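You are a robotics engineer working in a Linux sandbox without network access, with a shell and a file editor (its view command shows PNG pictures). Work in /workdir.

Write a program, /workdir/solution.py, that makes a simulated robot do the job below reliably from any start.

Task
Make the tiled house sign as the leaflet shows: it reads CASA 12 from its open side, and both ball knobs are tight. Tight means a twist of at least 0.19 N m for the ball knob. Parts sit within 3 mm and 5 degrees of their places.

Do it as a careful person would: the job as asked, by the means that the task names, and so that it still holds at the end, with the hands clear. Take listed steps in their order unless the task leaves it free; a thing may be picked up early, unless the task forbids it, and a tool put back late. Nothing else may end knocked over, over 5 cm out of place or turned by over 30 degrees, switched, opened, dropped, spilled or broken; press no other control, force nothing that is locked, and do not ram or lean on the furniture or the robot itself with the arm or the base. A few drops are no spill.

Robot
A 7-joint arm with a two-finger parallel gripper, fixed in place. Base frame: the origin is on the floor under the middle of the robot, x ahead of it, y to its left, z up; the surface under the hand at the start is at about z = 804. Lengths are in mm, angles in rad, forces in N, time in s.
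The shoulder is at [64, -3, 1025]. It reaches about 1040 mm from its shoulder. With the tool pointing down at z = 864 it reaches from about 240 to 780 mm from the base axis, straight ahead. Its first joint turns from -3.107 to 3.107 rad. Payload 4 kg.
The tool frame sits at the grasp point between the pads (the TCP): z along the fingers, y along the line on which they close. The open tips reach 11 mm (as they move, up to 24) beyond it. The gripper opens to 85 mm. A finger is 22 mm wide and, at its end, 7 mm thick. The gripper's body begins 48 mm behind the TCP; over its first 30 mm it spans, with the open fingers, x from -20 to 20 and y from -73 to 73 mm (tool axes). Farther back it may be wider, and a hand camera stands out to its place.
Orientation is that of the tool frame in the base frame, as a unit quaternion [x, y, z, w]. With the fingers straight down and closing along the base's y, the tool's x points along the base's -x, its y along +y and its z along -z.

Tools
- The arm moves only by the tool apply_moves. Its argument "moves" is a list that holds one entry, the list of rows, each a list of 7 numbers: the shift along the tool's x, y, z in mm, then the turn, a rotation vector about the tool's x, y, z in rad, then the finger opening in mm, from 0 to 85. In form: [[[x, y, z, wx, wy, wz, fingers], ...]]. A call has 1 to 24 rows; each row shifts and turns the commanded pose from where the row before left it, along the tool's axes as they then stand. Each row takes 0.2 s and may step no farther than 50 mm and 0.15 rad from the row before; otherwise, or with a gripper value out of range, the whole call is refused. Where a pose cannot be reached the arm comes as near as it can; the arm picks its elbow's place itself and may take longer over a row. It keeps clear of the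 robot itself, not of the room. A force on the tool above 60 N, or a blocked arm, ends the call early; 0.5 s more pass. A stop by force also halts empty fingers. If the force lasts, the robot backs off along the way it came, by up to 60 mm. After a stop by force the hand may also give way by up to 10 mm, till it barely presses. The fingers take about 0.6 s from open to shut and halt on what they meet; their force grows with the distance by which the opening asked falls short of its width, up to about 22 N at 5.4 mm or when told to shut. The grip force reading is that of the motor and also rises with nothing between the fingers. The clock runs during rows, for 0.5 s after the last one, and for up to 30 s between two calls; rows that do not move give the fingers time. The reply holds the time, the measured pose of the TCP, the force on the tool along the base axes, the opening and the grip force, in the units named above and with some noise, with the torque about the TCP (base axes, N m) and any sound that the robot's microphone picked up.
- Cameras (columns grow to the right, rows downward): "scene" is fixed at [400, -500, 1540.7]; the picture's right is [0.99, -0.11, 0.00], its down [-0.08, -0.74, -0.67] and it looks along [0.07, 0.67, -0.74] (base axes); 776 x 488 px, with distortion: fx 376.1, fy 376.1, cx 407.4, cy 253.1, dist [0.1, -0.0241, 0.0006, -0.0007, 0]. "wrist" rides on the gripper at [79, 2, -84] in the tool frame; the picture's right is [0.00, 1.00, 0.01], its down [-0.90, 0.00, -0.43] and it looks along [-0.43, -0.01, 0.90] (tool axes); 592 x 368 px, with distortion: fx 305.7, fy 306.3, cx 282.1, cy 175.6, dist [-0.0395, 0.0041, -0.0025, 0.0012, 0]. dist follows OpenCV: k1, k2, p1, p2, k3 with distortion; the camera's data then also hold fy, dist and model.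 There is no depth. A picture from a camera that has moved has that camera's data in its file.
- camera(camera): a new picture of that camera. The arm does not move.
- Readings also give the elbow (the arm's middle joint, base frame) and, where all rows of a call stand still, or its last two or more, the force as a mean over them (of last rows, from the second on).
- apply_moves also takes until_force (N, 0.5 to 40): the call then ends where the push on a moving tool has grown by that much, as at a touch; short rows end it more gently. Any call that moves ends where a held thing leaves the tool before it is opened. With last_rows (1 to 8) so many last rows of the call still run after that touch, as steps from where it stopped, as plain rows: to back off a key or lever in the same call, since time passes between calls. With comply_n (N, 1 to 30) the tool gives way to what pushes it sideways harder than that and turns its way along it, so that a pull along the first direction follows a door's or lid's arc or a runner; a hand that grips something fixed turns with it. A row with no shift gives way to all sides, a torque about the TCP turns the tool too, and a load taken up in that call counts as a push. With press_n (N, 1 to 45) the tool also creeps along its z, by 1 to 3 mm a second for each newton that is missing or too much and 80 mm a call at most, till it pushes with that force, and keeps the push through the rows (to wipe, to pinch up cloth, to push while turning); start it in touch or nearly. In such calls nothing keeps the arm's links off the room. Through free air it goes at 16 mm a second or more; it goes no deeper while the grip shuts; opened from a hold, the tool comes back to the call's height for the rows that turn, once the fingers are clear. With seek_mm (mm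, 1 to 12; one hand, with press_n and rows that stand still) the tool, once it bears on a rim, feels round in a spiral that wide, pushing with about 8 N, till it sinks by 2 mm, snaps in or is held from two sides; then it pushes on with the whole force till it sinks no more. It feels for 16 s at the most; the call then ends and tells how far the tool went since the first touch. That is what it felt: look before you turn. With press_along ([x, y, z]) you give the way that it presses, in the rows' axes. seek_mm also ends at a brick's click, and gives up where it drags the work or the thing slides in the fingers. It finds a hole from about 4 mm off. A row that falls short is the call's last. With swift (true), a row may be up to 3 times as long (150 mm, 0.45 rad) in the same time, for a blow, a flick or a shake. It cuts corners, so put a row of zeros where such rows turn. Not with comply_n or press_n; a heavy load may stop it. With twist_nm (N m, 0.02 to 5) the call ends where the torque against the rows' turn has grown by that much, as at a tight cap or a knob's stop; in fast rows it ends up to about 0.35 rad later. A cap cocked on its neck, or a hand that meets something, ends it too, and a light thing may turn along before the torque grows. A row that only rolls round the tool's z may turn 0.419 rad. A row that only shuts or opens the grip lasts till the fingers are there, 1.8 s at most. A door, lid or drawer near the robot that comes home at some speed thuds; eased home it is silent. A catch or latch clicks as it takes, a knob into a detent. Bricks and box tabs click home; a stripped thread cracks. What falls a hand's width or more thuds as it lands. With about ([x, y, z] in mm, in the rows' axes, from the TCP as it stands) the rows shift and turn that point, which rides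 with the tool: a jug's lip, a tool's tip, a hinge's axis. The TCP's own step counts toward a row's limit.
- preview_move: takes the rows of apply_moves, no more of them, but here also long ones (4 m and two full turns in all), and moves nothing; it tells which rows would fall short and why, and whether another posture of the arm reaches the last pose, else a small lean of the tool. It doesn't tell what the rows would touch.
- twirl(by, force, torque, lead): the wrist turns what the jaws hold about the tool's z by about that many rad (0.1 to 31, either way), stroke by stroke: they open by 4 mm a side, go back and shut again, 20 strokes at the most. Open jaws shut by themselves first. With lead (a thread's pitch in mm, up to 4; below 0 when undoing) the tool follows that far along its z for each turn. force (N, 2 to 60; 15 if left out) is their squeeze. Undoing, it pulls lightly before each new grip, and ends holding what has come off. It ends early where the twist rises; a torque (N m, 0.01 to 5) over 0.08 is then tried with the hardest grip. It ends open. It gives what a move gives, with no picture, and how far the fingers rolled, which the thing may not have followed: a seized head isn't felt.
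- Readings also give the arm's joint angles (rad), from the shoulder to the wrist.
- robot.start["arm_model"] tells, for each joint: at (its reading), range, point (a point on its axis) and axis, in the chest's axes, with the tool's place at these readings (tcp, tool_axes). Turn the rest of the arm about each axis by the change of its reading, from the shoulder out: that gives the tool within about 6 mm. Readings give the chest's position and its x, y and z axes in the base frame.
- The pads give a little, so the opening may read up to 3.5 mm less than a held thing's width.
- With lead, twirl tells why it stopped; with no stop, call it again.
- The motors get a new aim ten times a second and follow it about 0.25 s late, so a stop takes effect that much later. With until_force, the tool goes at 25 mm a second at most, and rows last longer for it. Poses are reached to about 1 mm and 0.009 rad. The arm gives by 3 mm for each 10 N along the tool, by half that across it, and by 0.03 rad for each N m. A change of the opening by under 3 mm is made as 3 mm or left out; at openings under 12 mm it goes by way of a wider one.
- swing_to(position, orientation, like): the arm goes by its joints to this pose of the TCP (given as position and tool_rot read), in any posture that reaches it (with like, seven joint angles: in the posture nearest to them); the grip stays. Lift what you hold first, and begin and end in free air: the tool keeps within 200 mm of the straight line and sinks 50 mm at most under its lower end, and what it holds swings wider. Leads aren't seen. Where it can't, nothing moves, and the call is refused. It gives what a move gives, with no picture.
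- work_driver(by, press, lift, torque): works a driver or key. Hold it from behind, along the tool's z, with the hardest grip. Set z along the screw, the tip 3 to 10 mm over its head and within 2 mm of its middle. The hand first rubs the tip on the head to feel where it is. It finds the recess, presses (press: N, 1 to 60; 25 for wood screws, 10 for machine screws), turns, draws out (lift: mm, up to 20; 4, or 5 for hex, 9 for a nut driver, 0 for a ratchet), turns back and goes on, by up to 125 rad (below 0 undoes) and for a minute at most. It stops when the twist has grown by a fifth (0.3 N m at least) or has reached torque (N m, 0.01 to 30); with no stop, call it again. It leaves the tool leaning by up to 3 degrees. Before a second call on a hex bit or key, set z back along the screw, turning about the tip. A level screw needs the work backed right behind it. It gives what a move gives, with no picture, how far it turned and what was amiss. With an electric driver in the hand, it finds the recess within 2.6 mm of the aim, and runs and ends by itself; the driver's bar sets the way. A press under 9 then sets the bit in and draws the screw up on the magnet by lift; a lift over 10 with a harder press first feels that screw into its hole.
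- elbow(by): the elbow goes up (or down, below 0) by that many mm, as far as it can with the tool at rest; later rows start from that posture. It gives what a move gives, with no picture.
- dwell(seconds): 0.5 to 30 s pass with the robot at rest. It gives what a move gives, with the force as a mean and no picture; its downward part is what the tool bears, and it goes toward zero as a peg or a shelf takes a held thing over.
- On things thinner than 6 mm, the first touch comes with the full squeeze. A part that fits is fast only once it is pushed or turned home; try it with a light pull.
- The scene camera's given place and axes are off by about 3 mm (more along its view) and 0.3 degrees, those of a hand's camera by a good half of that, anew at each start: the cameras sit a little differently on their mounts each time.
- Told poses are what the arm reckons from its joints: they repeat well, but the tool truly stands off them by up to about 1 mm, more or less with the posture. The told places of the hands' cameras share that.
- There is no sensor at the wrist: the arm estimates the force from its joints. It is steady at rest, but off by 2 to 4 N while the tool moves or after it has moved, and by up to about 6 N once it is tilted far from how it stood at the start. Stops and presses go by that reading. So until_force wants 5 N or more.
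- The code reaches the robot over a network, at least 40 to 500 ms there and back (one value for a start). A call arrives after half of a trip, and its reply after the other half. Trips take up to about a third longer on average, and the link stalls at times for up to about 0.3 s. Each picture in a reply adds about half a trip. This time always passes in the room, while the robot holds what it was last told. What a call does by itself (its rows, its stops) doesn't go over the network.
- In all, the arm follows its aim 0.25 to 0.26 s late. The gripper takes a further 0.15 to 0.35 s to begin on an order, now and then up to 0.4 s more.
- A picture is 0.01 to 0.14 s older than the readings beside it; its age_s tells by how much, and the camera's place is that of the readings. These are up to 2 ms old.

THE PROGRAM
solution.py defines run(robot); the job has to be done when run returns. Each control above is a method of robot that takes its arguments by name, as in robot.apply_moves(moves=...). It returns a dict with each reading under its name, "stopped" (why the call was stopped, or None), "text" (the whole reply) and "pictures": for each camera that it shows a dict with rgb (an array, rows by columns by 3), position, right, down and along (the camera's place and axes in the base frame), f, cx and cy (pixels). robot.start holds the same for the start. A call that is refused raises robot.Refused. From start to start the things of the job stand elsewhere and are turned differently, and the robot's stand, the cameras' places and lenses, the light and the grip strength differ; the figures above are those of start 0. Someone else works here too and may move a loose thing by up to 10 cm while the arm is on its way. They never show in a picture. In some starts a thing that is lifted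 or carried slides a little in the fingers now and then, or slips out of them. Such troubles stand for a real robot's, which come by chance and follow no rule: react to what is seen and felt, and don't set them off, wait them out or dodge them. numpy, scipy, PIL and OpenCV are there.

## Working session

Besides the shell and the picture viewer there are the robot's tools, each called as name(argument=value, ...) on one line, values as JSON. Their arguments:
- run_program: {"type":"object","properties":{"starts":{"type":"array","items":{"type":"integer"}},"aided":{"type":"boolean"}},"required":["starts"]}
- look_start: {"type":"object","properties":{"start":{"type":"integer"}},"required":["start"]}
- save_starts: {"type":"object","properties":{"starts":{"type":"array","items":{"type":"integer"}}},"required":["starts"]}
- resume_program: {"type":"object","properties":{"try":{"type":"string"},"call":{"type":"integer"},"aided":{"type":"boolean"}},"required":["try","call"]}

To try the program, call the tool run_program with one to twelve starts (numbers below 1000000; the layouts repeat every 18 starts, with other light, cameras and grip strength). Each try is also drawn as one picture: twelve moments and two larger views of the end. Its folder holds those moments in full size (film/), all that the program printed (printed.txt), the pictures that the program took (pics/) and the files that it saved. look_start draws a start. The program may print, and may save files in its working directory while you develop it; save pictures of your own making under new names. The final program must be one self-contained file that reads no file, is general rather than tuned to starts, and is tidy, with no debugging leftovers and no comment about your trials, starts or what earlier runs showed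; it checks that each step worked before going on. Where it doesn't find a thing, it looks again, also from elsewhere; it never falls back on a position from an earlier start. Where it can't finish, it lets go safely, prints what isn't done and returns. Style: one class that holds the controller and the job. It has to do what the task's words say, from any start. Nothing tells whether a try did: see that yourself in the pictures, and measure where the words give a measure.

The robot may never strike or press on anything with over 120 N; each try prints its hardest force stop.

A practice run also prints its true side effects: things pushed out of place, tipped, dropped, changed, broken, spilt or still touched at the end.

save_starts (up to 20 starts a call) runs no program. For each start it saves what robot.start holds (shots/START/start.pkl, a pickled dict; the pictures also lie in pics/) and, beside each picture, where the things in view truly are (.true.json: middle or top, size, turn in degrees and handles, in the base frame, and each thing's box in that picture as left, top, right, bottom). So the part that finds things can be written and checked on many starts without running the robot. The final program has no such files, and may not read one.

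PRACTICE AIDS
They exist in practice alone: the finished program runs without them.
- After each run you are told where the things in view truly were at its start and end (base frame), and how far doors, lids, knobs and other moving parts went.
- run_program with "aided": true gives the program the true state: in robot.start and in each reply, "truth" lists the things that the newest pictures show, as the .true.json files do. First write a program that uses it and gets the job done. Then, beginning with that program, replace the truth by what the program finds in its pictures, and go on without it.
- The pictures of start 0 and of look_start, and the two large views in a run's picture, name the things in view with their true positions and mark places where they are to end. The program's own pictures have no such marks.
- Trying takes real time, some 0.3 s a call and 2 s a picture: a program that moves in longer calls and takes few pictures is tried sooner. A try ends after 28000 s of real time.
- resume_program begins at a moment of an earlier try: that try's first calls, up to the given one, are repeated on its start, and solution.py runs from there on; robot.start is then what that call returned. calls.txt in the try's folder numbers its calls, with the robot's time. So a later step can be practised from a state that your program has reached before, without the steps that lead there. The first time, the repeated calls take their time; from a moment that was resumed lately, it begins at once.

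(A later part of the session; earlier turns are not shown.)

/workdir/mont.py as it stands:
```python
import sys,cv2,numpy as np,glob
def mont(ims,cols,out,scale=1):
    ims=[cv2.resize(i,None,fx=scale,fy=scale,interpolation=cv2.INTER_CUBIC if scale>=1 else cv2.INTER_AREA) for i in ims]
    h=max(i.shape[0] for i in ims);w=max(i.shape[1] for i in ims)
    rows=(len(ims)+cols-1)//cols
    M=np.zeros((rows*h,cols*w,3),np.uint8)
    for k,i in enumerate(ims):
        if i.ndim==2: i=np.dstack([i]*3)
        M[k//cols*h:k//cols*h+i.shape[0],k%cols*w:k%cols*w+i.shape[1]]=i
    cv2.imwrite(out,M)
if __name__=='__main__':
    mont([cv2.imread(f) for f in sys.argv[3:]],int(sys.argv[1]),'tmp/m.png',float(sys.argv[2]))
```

```bash
cd /workdir && ls && cat build.sh && wc -l src/*.py harness.py dev.py
```

```text
__pycache__
base.py
build.sh
cal0.py
dev.py
g1.py
g2.py
g3.py
harness.py
mont.py
par.sh
pics
runs
shots
solution.py
src
start0
tmp
vis0.py
#!/bin/bash
# build.sh [extra files]: solution.py = src + harness (+extras);  build.sh final: src only
cd /workdir; if [ "$1" = final ]; then cat src/[0-8]_*.py > solution.py; else cat src/[0-8]_*.py harness.py "$@" > solution.py; fi; python3 -m py_compile solution.py
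   14 src/0_head.py
  140 src/1_geometry.py
  204 src/2_shapes.py
  293 src/3_vision.py
  472 src/4_builder.py
   58 harness.py
   33 dev.py
 1214 total
```

```bash
cd /workdir && cat src/0_head.py src/1_geometry.py src/2_shapes.py
```

```text
"""Assembles the tiled house sign: nine tiles, two pillars, the top rail and two ball knobs.

Lengths are in mm and angles in rad unless a name or comment says degrees.  A pose is a
4 x 4 matrix.  Everything is measured with the wrist camera against models of the parts.
"""
import itertools
from types import SimpleNamespace as Record

import cv2
import numpy as np
from scipy import ndimage
from scipy.optimize import least_squares
from scipy.spatial.transform import Rotation

# ---------------------------------------------------------------------------- geometry

EX, EY, EZ = np.eye(3)


def norm(v):
    return np.linalg.norm(v, axis=-1)


def unit(v):
    v = np.asarray(v, float)
    return v / np.maximum(norm(v), 1e-9)[..., None]


def rot(vector):
    return Rotation.from_rotvec(vector).as_matrix()


def rotvec(matrix):
    return Rotation.from_matrix(matrix).as_rotvec()


def pose(place=(0, 0, 0), axes=np.eye(3)):
    """Builds one pose, or a stack of them."""
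    place, axes = np.asarray(place, float), np.asarray(axes, float)
    out = np.zeros(np.broadcast_shapes(place.shape[:-1], axes.shape[:-2]) + (4, 4))
    out[..., :3, :3], out[..., :3, 3], out[..., 3, 3] = axes, place, 1
    return out


def inverse(at):
    return np.linalg.inv(at)


def apply(at, points):
    """Takes points from a pose's own axes to the axes it is given in."""
    points = np.asarray(points, float)
    place = at[..., :3, 3] if points.ndim == 1 or at.ndim == 2 else at[..., None, :3, 3]
    return points @ np.swapaxes(at[..., :3, :3], -1, -2) + place


def shifted(at, by):
    return pose(at[..., :3, 3] + by, at[..., :3, :3])


def raised(at, height):
    """The same pose, no lower than the given height."""
    return shifted(at, np.maximum(height - at[..., 2, 3], 0)[..., None] * EZ)


def yaw_of(direction):
    return np.arctan2(direction[..., 1], direction[..., 0])


def tilt_of(at):
    """The angle between a pose's z and the vertical line."""
    return np.arccos(np.minimum(np.abs(at[..., 2, 2]), 1))


def spun(at, count):
    """A pose turned to evenly spaced headings about its own z."""
    return at @ pose(axes=rot(np.outer(np.arange(count) * 2 * np.pi / count, EZ)))


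def pointing(heading, pitch=0.0, roll=0.0):
    """Tool axes, fingers down, with the camera looking along the heading (all in degrees).

    A positive pitch swings the fingers toward the heading and so lowers the camera.
    """
    angles = np.stack(np.broadcast_arrays(heading, -np.asarray(pitch), roll), -1)
    return Rotation.from_euler("ZYX", angles, degrees=True).as_matrix() @ np.diag([-1.0, 1, -1])


def combos(*choices):
    """Every combination of the choices, one array for each."""
    return np.array(list(itertools.product(*choices)), float).T


def tip_reach(gap):
    """How far the finger tips stand beyond the TCP at an opening."""
    return np.sqrt(57.15 ** 2 - (gap / 2 - 5) ** 2) - 32.85


def split_turn(axes):
    """Splits tool axes into a heading and the lean of the fingers from straight down."""
    fingers = axes[:, 2]
    hinge = np.cross(-EZ, fingers)
    lean = unit(hinge) * np.arctan2(norm(hinge), -fingers[2])
    return yaw_of(-rot(-lean) @ axes[:, 0]), lean


def path_between(start, end, step, turn, laps=0):
    """Evenly spaced poses from start to end; laps adds whole turns about the vertical."""
    (head0, lean0), (head1, lean1) = split_turn(start[:3, :3]), split_turn(end[:3, :3])
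    sweep = (head1 - head0 + np.pi) % (2 * np.pi) - np.pi + 2 * np.pi * laps
    shift = end[:3, 3] - start[:3, 3]
    count = int(np.ceil(max(1, norm(shift) / step, (abs(sweep) + norm(lean1 - lean0)) / turn)))
    part = np.linspace(0, 1, count + 1)
    axes = rot(lean0 + np.outer(part, lean1 - lean0)) @ pointing(np.degrees(head0 + part * sweep))
    return pose(start[:3, 3] + np.outer(part, shift), axes)


def measure_arm(start):
    """The shoulder's place and the link lengths, from the robot's own arm model."""
    model = start["arm_model"]
    point, axis = np.array(model["point"]), unit(model["axis"])
    chest = np.array(start["chest position"])
    return Record(shoulder=chest + [point[0, 0], point[0, 1], point[1, 2]],
                  upper=abs((point[3] - point[1]) @ axis[2]),
                  fore=abs((point[5] - point[3]) @ axis[4]),
                  hand=norm(model["tcp"] - point[5]))


def posture(arm, tools):
    """Rough elbow-up joint angles for tool poses."""
    fingers = tools[..., :3, 2]
    wrist = tools[..., :3, 3] - arm.hand * fingers - arm.shoulder
    q1 = yaw_of(wrist)
    bend = (norm(wrist) ** 2 - arm.upper ** 2 - arm.fore ** 2) / (2 * arm.upper * arm.fore)
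    q4 = np.arccos(np.clip(bend, -1, 1))
    q2 = (np.arctan2(norm(wrist[..., :2]), wrist[..., 2])
          - np.arctan2(arm.fore * np.sin(q4), arm.upper + arm.fore * np.cos(q4)))
    slope = q2 + q4
    fore = np.stack([np.sin(slope) * np.cos(q1), np.sin(slope) * np.sin(q1), np.cos(slope)], -1)
    side = np.stack([-np.sin(q1), np.cos(q1), 0 * q1], -1)
    hinge = unit(np.cross(fore, fingers))
    q5 = np.arctan2((np.cross(hinge, side) * fore).sum(-1), (hinge * side).sum(-1))
    q6 = np.arccos(np.clip((fore * fingers).sum(-1), -1, 1))
    q7 = np.arctan2((hinge * tools[..., :3, 0]).sum(-1), -(hinge * tools[..., :3, 1]).sum(-1))
    return np.stack([q1, q2, 0 * q1, q4, q5, q6, q7], -1)


def slack(arm, tools):
    """The least angle left to a joint's end or to a stretched joint; below 0 is out of reach."""
    q = posture(arm, tools)
    low = np.array([-2.5, -1.0, -3.0, 0.15, -2.6, 0.15, -2.9])
    high = np.array([2.5, 2.0, 3.0, 2.45, 2.6, 1.98, 2.9])
    return np.minimum(q - low, high - q).min(-1)


# ------------------------------------------------------------------------------ shapes
# A shape is a set of edge samples and a set of solids.  An edge sample is a row of point,
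# tangent, the normals of the two faces that meet there, and a radius for round bodies.
# A solid is a row of centre, half sizes, the rounding of its plan and its rounding all over.

NONE = np.zeros(3)


def edge(start, end, step, first=NONE, second=NONE, radius=0.0):
    start, end = np.asarray(start, float), np.asarray(end, float)
    count = max(2, round(min(norm(end - start), 4 * norm(end - start) ** 0.6) / step))
    points = start + np.outer((np.arange(count) + 0.75) / (count + 0.5), end - start)
    tangent = unit(end - start) if np.array_equal(first, second) else np.cross(first, second)
    return [[*point, *tangent, *first, *second, radius] for point in points]


def box(low, high, step=5.0):
    centre, half = np.add(low, high) / 2, np.abs(np.subtract(high, low)) / 2
    edges = []
    for axis, one, other in itertools.product(range(3), (-1, 1), (-1, 1)):
        along, first, second = np.roll(np.eye(3), -axis, 0) * [[1], [one], [other]]
        middle = centre + half * (first + second)
        edges += edge(middle - half * along, middle + half * along, step, first, second)
    return edges, [[*centre, *half, 0, 0]]


def wire(points, radius, step=4.0):
    return [row for start, end in zip(points, points[1:]) for side in (-1, 1)
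            for row in edge(start, end, step, radius=side * radius)], []


def rim(centre, radius, face, count=10):
    """The edge of a round face; a radius below 0 makes it the edge of a hole."""
    spokes = rot(np.outer(np.arange(count) * 2 * np.pi / count, EZ)) @ EX
    return [[*(centre + radius * out), *np.cross(face, out), *face, *out, 0] for out in spokes], []


def cylinder(x, low, high, radius):
    foot, top = np.array([x, 0, low]), np.array([x, 0, high])
    edges = wire([foot, top], radius)[0] + rim(foot, radius, -EZ)[0] + rim(top, radius, EZ)[0]
    return edges, [[x, 0, (low + high) / 2, 0, 0, (high - low) / 2, radius, 0]]


def ball(centre, radius):
    heights, angles = np.linspace(-0.98, 0.98, 36), 2.4 * np.arange(36)
    tangents = np.c_[np.sqrt(1 - heights ** 2)[:, None] * np.c_[np.cos(angles), np.sin(angles)], heights]
    return [[*centre, *way, *NONE, *NONE, radius] for way in tangents], [[*centre, *NONE, 0, radius]]


def shape(*pieces, **traits):
    edges, solids = (np.array(sum(rows, [])) for rows in zip(*pieces))
    reach = solids[:, 3:6] + solids[:, 6:7] * [1, 1, 0] + solids[:, 7:]
    corners = solids[:, None, :3] + reach[:, None] * combos(*[(-1, 1)] * 3).T
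    low, high = corners.min((0, 1)), corners.max((0, 1))
    return Record(edges=edges, solids=solids, corners=corners, half=(high - low) / 2,
                  **{"middle": (low + high) / 2, **traits})


def distance(body, points):
    """How far points, given in a shape's axes, lie outside of it."""
    least = np.inf
    for *centre, x, y, z, plan, over in body.solids:
        out = np.abs(points - centre) - [x, y, z]
        side = norm(np.maximum(out[..., :2], 0)) + np.minimum(out[..., :2].max(-1), 0) - plan
        outside = np.hypot(np.maximum(side, 0), np.maximum(out[..., 2], 0))
        least = np.minimum(least, outside + np.minimum(np.maximum(side, out[..., 2]), 0) - over)
    return least


def lowest(body, at):
    """The height of a shape's lowest point."""
    up = at[..., 2, :3]
    bulge = np.abs(body.edges[:, 12]) * np.sqrt(np.maximum(1 - (up @ body.edges[:, 3:6].T) ** 2, 0))
    return at[..., 2, 3] + (up @ body.edges[:, :3].T - bulge).min(-1)


def hand_shape(gap):
    """The fingers, the gripper's body, the wrist and the camera, in the tool's axes."""
    tip, inner = tip_reach(gap), gap / 2
    steps = [(11, 7.5, 0, 38), (8, 13.5, 7, 45), (18, 16, 40, 60), (14, 31, 46, 60)]
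    fingers = [box((-x, side * inner, tip - far), (x, side * (inner + y), tip - near), 99)
               for x, y, near, far in steps for side in (-1, 1)]
    wide = max(inner + 32, 62)
    return shape(*fingers, box((-20, -wide, -95), (20, wide, tip - 60), 99),
                 box((-38, -45, -140), (38, 45, -62), 99), box((-48, -48, -330), (48, 48, -140), 99),
                 box((30, -30, -135), (112, 30, -72), 99))


def clearance(hand, tools, things):
    """The least distance between the hand, at any of some poses, and some things."""
    least = np.inf
    for thing in things:
        relative = inverse(tools) @ thing.at
        edges = thing.shape.edges
        least = min(least, (distance(hand, apply(relative, edges[:, :3])) - np.abs(edges[:, 12])).min(),
                    distance(thing.shape, apply(inverse(relative), hand.corners.reshape(-1, 3))).min())
    return least


def grasps(part, hold, floor):
    """Tool poses all round a hold's closing line that cover the hold and stay above a floor."""
    point, closing, width, _ = hold
    fingers = unit(np.cross(closing, np.cross(closing, EZ))) if closing[2] < 0.9 else EY
    base = part.at[:3, :3] @ np.column_stack([np.cross(closing, fingers), closing, fingers])
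    swing, flip = np.radians(combos(np.arange(0, 360, 5), (0, 180)))
    axes = base @ rot(np.outer(swing, EY)) @ rot(np.outer(flip, EZ))
    axes = axes[axes[:, 2, 2] < -0.25]
    point, tip = apply(part.at, point), tip_reach(width)
    tools = pose(point - axes[:, :, 2] * (tip - (5 if part.shape is RAIL else 10)), axes)
    bottom = apply(tools, hand_shape(width).corners.reshape(-1, 3))[..., 2].min(1)
    tools = shifted(tools, np.outer(np.maximum(floor + 1 - bottom, 0), EZ))
    on_pad = apply(inverse(tools), point)
    return tools[(np.abs(on_pad[:, :2]) < [9.5, 0.7]).all(1) & (on_pad[:, 2] < tip - 1)]


SLOT_PITCH, SLOT_FLOOR, SLOT_MOUTH = 39.0, 6.0, 52.5
STUD_X, STUD_TOP = 196.0, 100.0
TILE_HEIGHT, PILLAR_HEIGHT, RAIL_THICKNESS = 75.0, 76.5, 5.0
BALL_HEIGHT, BALL_RADIUS = 25.5, 13.0
RACK_HEIGHT = 8.0

DIVIDERS = SLOT_PITCH * (np.arange(10) - 4.5)
SCROLL = np.array([(100, 0, 6), (75, 0, 8), (53, 0, 15), (37, 0, 32), (27, 0, 39), (18, 0, 39),
                   (10, 0, 33), (6.5, 0, 24), (9, 0, 16), (15, 0, 12.5), (24, 0, 14), (28, 0, 22)])

SPOKES = rot(np.outer(np.radians(np.arange(0, 180, 10)), EZ)) @ EX

# Each part's origin is the middle of its underside; the open side and the glaze face -y.
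#   tint: weights of log red, green and blue that rise from the surroundings to the part
#   keyed: the axes whose direction tells poses apart    least: the lowest score of a true match
#   density: guesses per square mm in a search           tips: degrees about x at which it can rest
#   turns: how many headings are alike                   mouth: the height at which it enters
#   holds: point, closing line and width of each grip, and whether it serves for fitting the part
FRAME = shape(box((-212, -28, 0), (212, 28, SLOT_FLOOR), 3),
              (box((-176.3, 4.5, SLOT_FLOOR), (176.3, 7.5, SLOT_MOUTH), 6)[0],
               box((-179, -6.5, 0), (179, 7.5, 50))[1]),
              *[(edge((x + side * 0.75, -3, 51), (x + side * 0.75, 3, 51), 2, EZ, side * EX), [])
                for x in DIVIDERS for side in (-1, 1)],
              *[cylinder(x, SLOT_FLOOR, STUD_TOP - 0.5, 3) for x in (-STUD_X, STUD_X)],
              tint=(-1, 0, 0), keyed=(1, 0, 0), least=0.2, density=0.05, tips=[0])
RAIL = shape(box((-208, -10, 0), (208, 10, RAIL_THICKNESS), 2.5),
             wire(SCROLL, 1.75), wire(SCROLL * [-1, 1, 1], 1.75),
             ([], box((-40, -0.4, 5), (40, 0.4, 40))[1]),
             *[rim((x, 0, RAIL_THICKNESS), -3.75, EZ) for x in (-STUD_X, STUD_X)],
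             tint=(-1, 0, 0), keyed=(1, 0, 1), least=0.25, density=0.2, tips=[0, 0, 95, -95],
             turns=2, mouth=STUD_TOP,
             holds=[((0, 0, 2.5), EY, 20, True), ((0, 8.5, 2.5), EZ, 5, False),
                    ((0, -8.5, 2.5), EZ, 5, False)])
PILLAR = shape(cylinder(0, 0, PILLAR_HEIGHT, 9), rim((0, 0, PILLAR_HEIGHT), -3.75, EZ),
               tint=(-1, 0, 1), keyed=(0, 0, 1), least=0.18, density=0.05, tips=[0, 0, 90],
               turns=24, mouth=STUD_TOP, holds=[((0, 0, 64), way, 18, True) for way in SPOKES])
KNOB = shape(cylinder(0, 0, 15, 8), ball((0, 0, BALL_HEIGHT), BALL_RADIUS),
             tint=(0.5, 0.5, -1.3), keyed=(0, 0, 1), least=0.28, density=0.06, tips=[0, 80, 90],
             turns=24, mouth=STUD_TOP, middle=BALL_HEIGHT * EZ,
             holds=[((0, 0, BALL_HEIGHT), unit(way + rise * EZ), 26, rise == 0)
                    for way in SPOKES for rise in (-0.35, 0, 0.35)])
TILE = shape(box((-17.5, -3.5, 0), (17.5, 3.5, TILE_HEIGHT), 3),
             (edge((-16, -3.5, 71.3), (16, -3.5, 71.3), 3.5, -EY, -EY), []),
             tint=(0, 0, 0), keyed=(1, 0, 1), least=0.6, density=1.5, tips=[0],
             turns=1, mouth=SLOT_MOUTH, holds=[((0, 0, 65), EY, 7, True), ((0, 0, 50), EX, 35, False)])
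LEAFLET = shape(box((-200, 0, 0), (200, 30, 320), 8))

# The upper four fifths of each glazed face, in cells of 2.5 mm.
DESIGNS = ["lemon", "flower", "C", "A", "S", "1", "2"]
INKS = {".": (1, 1, 1), "#": (0.36, 0.39, 0.62), "+": (0.66, 0.68, 0.8),
        "o": (0.95, 0.8, 0.35), "*": (0.72, 0.33, 0.25), "%": (0.5, 0.62, 0.45)}
GLAZE = np.log([[INKS[cell] for cell in row] for row in """
############## ############## ############## ############## ############## ############## ##############
++++++++++++++ ++++++++++++++ ++++++++++++++ ++++++++++++++ ++++++++++++++ ++++++++++++++ ++++++++++++++
.ooo..oo..ooo. .ooo..oo..ooo. .ooo..oo..ooo. .ooo..oo..ooo. .ooo..oo..ooo. .ooo..oo..ooo. .ooo..oo..ooo.
.oo...oo...oo. .oo...oo...oo. .oo...oo...oo. .oo...oo...oo. .oo...oo...oo. .oo...oo...oo. .oo...oo...oo.
.............. .............. .............. .............. .............. .............. ..............
.............. .............. .............. .............. .............. .............. ..............
.............. .............. ......+++..... ......+....... ......++...... .............. .....++.......
..%%%%........ .............. ....+##+++#+.. ......##...... ...++++++#+... ......+#...... ..+##+###+....
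..%%%%%....... .............. ...+##+...++.. .....+##+..... ..+##+..++#... .....+##...... ..+#+..+###...
........%%%%.. .............. ...##+.....+.. .....+##+..... ..+#+....+#... ....+###...... ..+#....###+..
........%%%... ......oo...... ..+##......+.. .....++#+..... ..##+.....+... .....+##...... ..++....+##+..
.............. .....o**o..... ..+##......... .....++##..... ..###......... .....+##...... ........+##+..
.....oooo..... ...********... ..##+......... ....++.##..... ..+###++...... .....+##...... ........###+..
....oooooo.... ...***oo***... ..##+......... ....++.##+.... ..+#####++.... .....+##...... ........###...
...ooooooo.... ...**oooo**... ..##+......... ....+..+#+.... ...+######+... .....+##...... .......+##+...
...oooooooo... ...**ooo***... ..##+......... ....+..+##.... ....++#####+.. .....+##...... ......+##+....
...oooooooo... ...***oo***... ..##+......... ....#++###.... .......+###+.. .....+##...... ......##+.....
...oooooooo... ...********... ..###......... ...+++++##+... .........###.. .....+##...... .....##+......
....oooooo.... .....o**o..... ..+##......+.. ...++...##+... ..+......+##.. .....+##+..... ....+#+.......
....oooooo.... ......oo...... ...##+.....+.. ...+....+#+... ..+......+#+.. .....+##...... ...+#+........
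......oo...... .............. ...+##....++.. ...+....+##... ..#+.....+#+.. .....+##+..... ..+##+++++++..
...%%%........ .............. ....+##+++++.. ..+#....+##+.. ..+#+++++#+... .....+##+..... ..##########..
..%%%%........ .............. .....++++++... ..+#+...+##+.. ..++++++++.... ....+####+.... ..+########+..
....%......... .............. .............. ..++.......... .............. ....++++++.... ..............
""".split()]).reshape(24, len(DESIGNS), 14, 3).transpose(1, 0, 2, 3)
GLAZE_POINTS = combos(73.75 - 2.5 * np.arange(24), [-3.5], 2.5 * np.arange(14) - 16.25)[::-1].T

SHAPES = {"frame": FRAME, "rail": RAIL, "pillar": PILLAR, "knob": KNOB, **dict.fromkeys(DESIGNS, TILE)}

SIGN = ["lemon", "C", "A", "S", "A", "flower", "1", "2", "lemon"]
RAIL_SEAT = SLOT_FLOOR + PILLAR_HEIGHT
STEPS = ([(design, (SLOT_PITCH * (k - 4), 0, SLOT_FLOOR)) for k, design in enumerate(SIGN)]
         + [("pillar", (x, 0, SLOT_FLOOR)) for x in (STUD_X, -STUD_X)]
         + [("rail", (0, 0, RAIL_SEAT))]
         + [("knob", (x, 0, RAIL_SEAT + RAIL_THICKNESS)) for x in (-STUD_X, STUD_X)])
```

```bash
cd /workdir && cat src/3_vision.py
```

```text
# ------------------------------------------------------------------------------ vision


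def camera_pose(picture):
    axes = np.transpose([picture["right"], picture["down"], picture["along"]])
    return pose(picture["position"], Rotation.from_matrix(axes).as_matrix())


def make_view(picture, tool, gap, mount):
    """A wrist picture without its distortion, with the pixels that the fingers leave free."""
    lens = np.array([[picture["f"], 0, picture["cx"]], [0, picture["fy"], picture["cy"]], [0, 0, 1]])
    rows, columns = picture["rgb"].shape[:2]
    source = cv2.initUndistortRectifyMap(lens, np.array(picture["dist"], float), None, lens,
                                         (columns, rows), cv2.CV_32FC1)
    rgb = cv2.remap(np.float32(picture["rgb"]), *source, cv2.INTER_CUBIC, None, cv2.BORDER_REPLICATE)
    rgb = cv2.GaussianBlur(rgb.clip(0, 255), (0, 0), 0.6)
    view = Record(rgb=rgb, soft=cv2.GaussianBlur(np.log(rgb + 12), (0, 0), 1.0), lens=lens,
                  at=camera_pose(picture) @ mount)
    free = cv2.remap(np.ones((rows, columns), np.uint8), *source, cv2.INTER_NEAREST)
    for corners in hand_shape(gap).corners[:8]:
        outline = cv2.convexHull(np.int32(np.round(project(view, apply(tool, corners)))))
        cv2.fillConvexPoly(free, outline, 0)
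    view.free = np.float32(cv2.erode(free, np.ones((5, 5)), borderValue=0))
    return view


def project(view, points):
    seen = (points - view.at[:3, 3]) @ (view.at[:3, :3] @ view.lens.T)
    return seen[..., :2] / np.maximum(seen[..., 2:], 1.0)


def sample(image, pixels):
    """An image's values at pixels, and zeros outside of it."""
    flat = np.float32(pixels).reshape(-1, 2)
    grid = np.pad(flat, ((0, 1024 - len(flat) % 1024), (0, 0))).reshape(-1, 1024, 2)
    values = cv2.remap(image, grid, None, cv2.INTER_LINEAR).reshape(-1, *image.shape[2:])
    return values[:len(flat)].reshape(pixels.shape[:-1] + image.shape[2:])


def outline(edges, at, view):
    """Where a view shows edge samples, the way across each, and on which side the outside is."""
    eye = np.einsum("...ji,...j->...i", at[..., :3, :3], view.at[:3, 3] - at[..., :3, 3])
    rays = edges[:, :3] - eye[..., None, :]
    across, radius = unit(np.cross(edges[:, 3:6], rays)), edges[:, 12]
    first, second = (np.sign((rays * edges[:, k:k + 3]).sum(-1)) for k in (6, 9))
    bulge = radius * (1 + 0.5 * (radius / norm(rays)) ** 2)
    return Record(points=apply(at, edges[:, :3] + bulge[..., None] * across),
                  across=across @ np.swapaxes(at[..., :3, :3], -1, -2),
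                  side=np.sign(radius) + (first - second) / 2, facing=np.minimum(first, second) <= 0)


def hidden(view, points, parts, onward=False):
    """Which points have a part between them and the camera (or, with onward, behind them)."""
    rays = unit(view.at[:3, 3] - points) * (-1 if onward else 1)
    steps = np.r_[0:12:1.5, 12:160:4.0]
    covered = np.zeros(len(points), bool)
    for part in parts:
        start, way = apply(inverse(part.at), points), rays @ part.at[:3, :3]
        near = ~covered & (norm(np.cross(part.shape.middle - start, way)) < norm(part.shape.half))
        trail = start[near, None] + steps[:, None] * way[near, None]
        covered[near] = (distance(part.shape, trail) < -0.5).any(1)
    return covered


def find_edges(part, view, others, span):
    """Looks across each visible edge sample of a part for steps in colour, up to span pixels off."""
    line = outline(part.shape.edges, part.at, view)
    keep = line.facing & (sample(view.free, project(view, line.points)) > 0.99)
    keep[keep] = ~hidden(view, line.points[keep], [part, *others])
    points, across, side = line.points[keep], line.across[keep], line.side[keep]
    side[hidden(view, points + side[:, None] * across, [part], onward=True)] = 0
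    pixels = project(view, points)
    way = project(view, points + across) - pixels
    offsets = np.arange(-span - 2, span + 3.0)
    probe = pixels[:, None] + offsets[:, None] * unit(way)[:, None]
    colours = sample(view.rgb, probe)
    step = norm(colours[:, 2:] - colours[:, :-2])
    before, here, after = step[:, :-2], step[:, 1:-1], step[:, 2:]
    peak = (here > before) & (here >= after) & (sample(view.free, probe)[:, 2:-2] > 0.99)
    change = np.log(colours[:, 3:-1] + 20) - np.log(colours[:, 1:-3] + 20)
    strength = peak * np.tanh(norm(change) / 0.25) ** 2
    strength *= np.where(side[:, None] * (change @ part.shape.tint) > 0.02, 0.1, 1.0)
    place = offsets[2:-2] + peak * 0.5 * (after - before) / np.maximum(2 * here - before - after, 1e-3)
    return Record(points=points, slope=across * norm(way)[:, None], side=side,
                  place=place, strength=strength)


def edge_equations(found, origin, axes):
    """How each edge moves in the picture as a body shifts along and turns about the given axes."""
    return np.c_[found.slope @ axes, np.cross(found.points - origin, found.slope) @ axes]


def solve_edges(equations, found, leeway, sofar, blurs):
    """The motion that best lays edges on their steps in colour, and how well each then lies."""
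    place, strength = np.vstack([f.place for f in found]), np.vstack([f.strength for f in found])
    motion = np.zeros(len(leeway))
    for blur in blurs:
        miss = place - (equations @ motion)[:, None]
        weight = strength * np.exp(-0.5 * (miss / blur) ** 2)
        weight /= weight.sum(1, keepdims=True) + 0.12
        trust = 0.25 / blur ** 2
        normal = trust * (equations.T * weight.sum(1)) @ equations + np.diag(leeway ** -2.0)
        motion = np.linalg.solve(normal, trust * equations.T @ (weight * place).sum(1)
                                 - sofar / leeway ** 2)
    return motion, weight.sum(1)


def moved(at, motion, origin, axes):
    turn = rot(axes @ motion[3:])
    return pose(origin + axes @ motion[:3] + turn @ (at[:3, 3] - origin), turn @ at[:3, :3])


def fit(part, views, others, leeway, about=None, spans=(7, 4, 3)):
    """Moves a part onto its edges in the views and returns the share of its outline that is seen.

    The leeway is the likely shift and turn in the axes of the pose about, the part's own if left out.
    """
    about = part.at if about is None else about
    leeway, sofar = np.array(leeway, float), np.zeros(6)
    for span in spans:
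        found = [find_edges(part, view, others, span) for view in views]
        origin, axes = apply(about, sofar[:3]), about[:3, :3]
        equations = np.vstack([edge_equations(f, origin, axes) for f in found])
        motion, held = solve_edges(equations, found, leeway, sofar, np.geomspace(span / 2, span / 5, 6))
        part.at, sofar = moved(part.at, motion, origin, axes), sofar + motion
    outer = np.concatenate([f.side for f in found]) != 0
    return held[outer].sum() / max(outer.sum(), 10)


def calibrate(parts, leeways, views):
    """Fits all parts together with the camera's seat on the hand, and returns the seat's correction."""
    leeway = np.concatenate([*leeways, [2.0] * 3, [0.003] * 3])
    sofar, mount = np.zeros(len(leeway)), np.eye(4)
    for span in (6, 4, 3, 3):
        found, blocks = [], []
        for (k, part), view in itertools.product(enumerate(parts), views):
            found.append(find_edges(part, view, parts[:k] + parts[k + 1:], span))
            blocks.append(np.zeros((len(found[-1].points), len(leeway))))
            blocks[-1][:, 6 * k:6 * k + 6] = edge_equations(found[-1], part.at[:3, 3], part.at[:3, :3])
            blocks[-1][:, -6:] = -edge_equations(found[-1], view.at[:3, 3], view.at[:3, :3])
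        motion, _ = solve_edges(np.vstack(blocks), found, leeway, sofar,
                                np.geomspace(span / 2, span / 4, 6))
        sofar += motion
        steps = pose(motion.reshape(-1, 6)[:, :3], rot(motion.reshape(-1, 6)[:, 3:]))
        for thing, step in [*zip(parts, steps), *[(view, steps[-1]) for view in views]]:
            thing.at = thing.at @ step
        mount = mount @ steps[-1]
    return mount


def contrast(body, poses, views, width, stride):
    """How well each pose's outline has the part's colour inside it and another one outside."""
    total, count = 0.0, 0.0
    edges = body.edges[np.random.default_rng(0).permutation(len(body.edges))[::stride]]
    for view in views:
        middle = apply(inverse(view.at), apply(poses, body.middle))
        shown = (np.abs(middle[:, :2]) < middle[:, 2:] * [1, 0.6] + body.half.max()).all(1)
        line = outline(edges, poses[shown], view)
        which, place = np.nonzero(line.side)
        points = line.points[which, place]
        outward = line.across[which, place] * line.side[which, place, None] * width
        image = np.dstack([view.soft @ np.float32(body.tint), view.free])
        inner, outer = (sample(image, project(view, points + way)) for way in (-outward, outward))
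        weight = (inner[:, 1] * outer[:, 1] > 0.99) * 300 / norm(points - view.at[:3, 3])
        which = np.flatnonzero(shown)[which]
        total += np.bincount(which, weight * np.tanh((inner[:, 0] - outer[:, 0]) / 0.35), len(poses))
        count += np.bincount(which, weight, len(poses))
    return total / (count + 0.15 * len(edges))


def likeness(poses, views, stride=1):
    """How much the face of a tile at each pose looks like each design, in its two best views."""
    points = GLAZE_POINTS.reshape(24, 14, 3)[::stride, stride // 2::stride].reshape(-1, 3)
    blur = 0.3 * stride + 0.25
    designs = ndimage.gaussian_filter(GLAZE, (0, 1.3 * blur, blur, 0))[:, ::stride, stride // 2::stride]
    shading = np.linalg.qr(np.kron(np.vander(points[:, 2], 2), np.eye(3)))[0].astype(np.float32)

    def pattern(colours):
        colours = np.float32(colours).reshape(len(colours), len(shading))
        colours = colours - colours @ shading @ shading.T
        return colours / np.sqrt((colours ** 2).sum(1, keepdims=True) + 0.04 ** 2 * len(shading))

    scores = np.zeros((2, len(poses), len(DESIGNS)), np.float32)
    for view in views:
        middle = apply(poses, TILE.middle)
        shown = (unit(middle - view.at[:3, 3]) * poses[:, :3, 1]).sum(1) > 0.2
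        shown &= sample(view.free, project(view, middle)) > 0.5
        cameras = np.float32(view.lens @ inverse(view.at)[:3] @ poses[shown])
        seen = np.float32(np.c_[points, np.ones(len(points))]) @ np.swapaxes(cameras, 1, 2)
        score = pattern(sample(view.soft, seen[..., :2] / seen[..., 2:])) @ pattern(designs).T
        scores[:, shown] = np.sort([*scores[:, shown], score], axis=0)[1:]
    return scores[1] + 0.4 * np.maximum(scores[0] - 0.4, 0)


def resting_poses(body, area, levels, tips, count, rng):
    """Random poses of a part that rests in an area, tipped by one of some angles about its x."""
    upsets = rot(np.outer(np.radians(tips), EX))
    depths = upsets[:, 2] @ body.middle - lowest(body, pose(axes=upsets))
    choice = rng.integers(len(tips), size=count)
    axes = rot(np.outer(rng.uniform(-np.pi, np.pi, count), EZ)) @ upsets[choice]
    middles = np.c_[rng.uniform(*area, (count, 2)), rng.choice(levels, count) + depths[choice]]
    return pose(middles - axes @ body.middle, axes)


def best_apart(body, poses, scores, count):
    """The best-scoring poses that differ from each other."""
    order = np.argsort(-scores)[:20000]
    marks = apply(poses[order], body.middle + np.diag(body.half) * body.keyed)
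    chosen, left = [], np.ones(len(order), bool)
    while left.any() and len(chosen) < count:
        chosen.append(left.argmax())
        left &= norm(marks - marks[chosen[-1]]).max(1) > 14
    return order[chosen]


def search(body, guesses, views, rng, lean, count):
    """Refines rough guesses at a part's pose by keeping and shaking the best of them."""
    poses, arms = guesses, np.hypot(np.roll(body.half, 1), np.roll(body.half, 2))
    for spread, kept in ((4, 8), (3, 4), (2.5, 2), (2, 1), (1.5, 1), (1, 1), (0.7, 1), (0, 1)):
        if body is TILE:
            scores = likeness(poses, views, 2 if spread > 2.5 else 1).max(1)
        else:
            stride = max(1, len(body.edges) // (50 if spread > 2.5 else 200))
            scores = contrast(body, poses, views, max(1.25 * spread, 1.2), stride)
        best = best_apart(body, poses, scores, kept * count)
        if not spread:
            return poses[best], scores[best]
        poses = np.repeat(poses[best], 60, axis=0)
        noise = rng.normal(size=(len(best), 60, 6)) * np.linspace(0, 1.3 * spread, 60)[:, None]
        noise, axes = noise.reshape(-1, 6), poses[:, :3, :3]
        shift = np.einsum("nij,nj->ni", axes, noise[:, :3] * (1 + body.half / 50))
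        axes = rot(np.einsum("nij,nj->ni", axes, noise[:, 3:] / arms) * [lean, lean, 1]) @ axes
        if body is KNOB:
            axes[1::3] = rng.choice(guesses, len(axes[1::3]))[:, :3, :3]
        middles = apply(poses, body.middle) + shift * [1, 1, 0.5 if lean else 0.15]
        poses = pose(middles - axes @ body.middle, axes)


def overlaps(part, others):
    core = apply(part.at, part.shape.middle + np.outer([-0.5, 0, 0.5], part.shape.half * [1, 0, 1]))
    return any(distance(other.shape, apply(inverse(other.at), core)).min() < 4 for other in others)


def refit(part, views, others, lean, spans):
    """Fits a part that rests on something; with no lean it keeps its height and stays upright."""
    turn = 4 / norm(part.shape.half)
    leeway = [3, 3, 3 if lean else 0.4, 0.001 + 0.1 * lean, 0.001 + 0.1 * lean, turn]
    return fit(part, views, others, leeway, pose(apply(part.at, part.shape.middle)), spans)


def detect(body, guesses, views, known, rng, lean, count):
    """The parts of one shape that the views show near the guesses, the surest first."""
    found = []
    for at, score in zip(*search(body, guesses, views, rng, lean, count)):
        part = Record(shape=body, at=at, home=None, misses=[])
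        if score < body.least or overlaps(part, known + found):
            continue
        support = refit(part, views, known + found, lean, (3, 3) if body is TILE else (6, 4, 3))
        part.surety = score - body.least + support
        if part.surety > 0.55 and not overlaps(part, known + found):
            kinds = [kind for kind in SHAPES if SHAPES[kind] is body]
            part.kind = kinds[likeness(at[None], views).argmax() if body is TILE else 0]
            found.append(part)
    return sorted(found, key=lambda part: -part.surety)


def roughness(points, views):
    """How strong the edges are at points on a surface, in the middling one of the views that show them."""
    amounts = []
    for view in views:
        grey = view.soft.mean(2)
        image = np.dstack([cv2.morphologyEx(grey, cv2.MORPH_GRADIENT, np.ones((5, 5))), view.free])
        amount, free = np.moveaxis(sample(image, project(view, points)), -1, 0)
        amounts.append(np.ma.masked_where(free < 0.99, amount))
    return np.ma.median(np.ma.stack(amounts), axis=0).filled(1.0)


def ribbing(at, views):
    """How plainly the side of the frame that a pose calls the open one shows its dividers."""
    along = SLOT_PITCH * (np.arange(8 * 26) / 26 - 4)
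    points = apply(at, combos(along, [-6.5], np.arange(24, 46, 3)).T)
    amounts = [0.0]
    for view in views:
        rays = unit(points - view.at[:3, 3]) @ at[:3, :3]
        pixels = project(view, points)
        usable = (sample(view.free, pixels) > 0.99) & (rays[:, 1] > 0.25)
        slots = sample(view.soft, pixels).reshape(8, 26, -1).mean(2)[usable.reshape(8, -1).all(1)]
        if len(slots) > 1:
            slopes = slots[:, 2:] - slots[:, :-2]
            amounts.append(np.sqrt(max(np.median((slopes[1:] * slopes[:-1]).mean(1)), 0)))
    return max(amounts)
```

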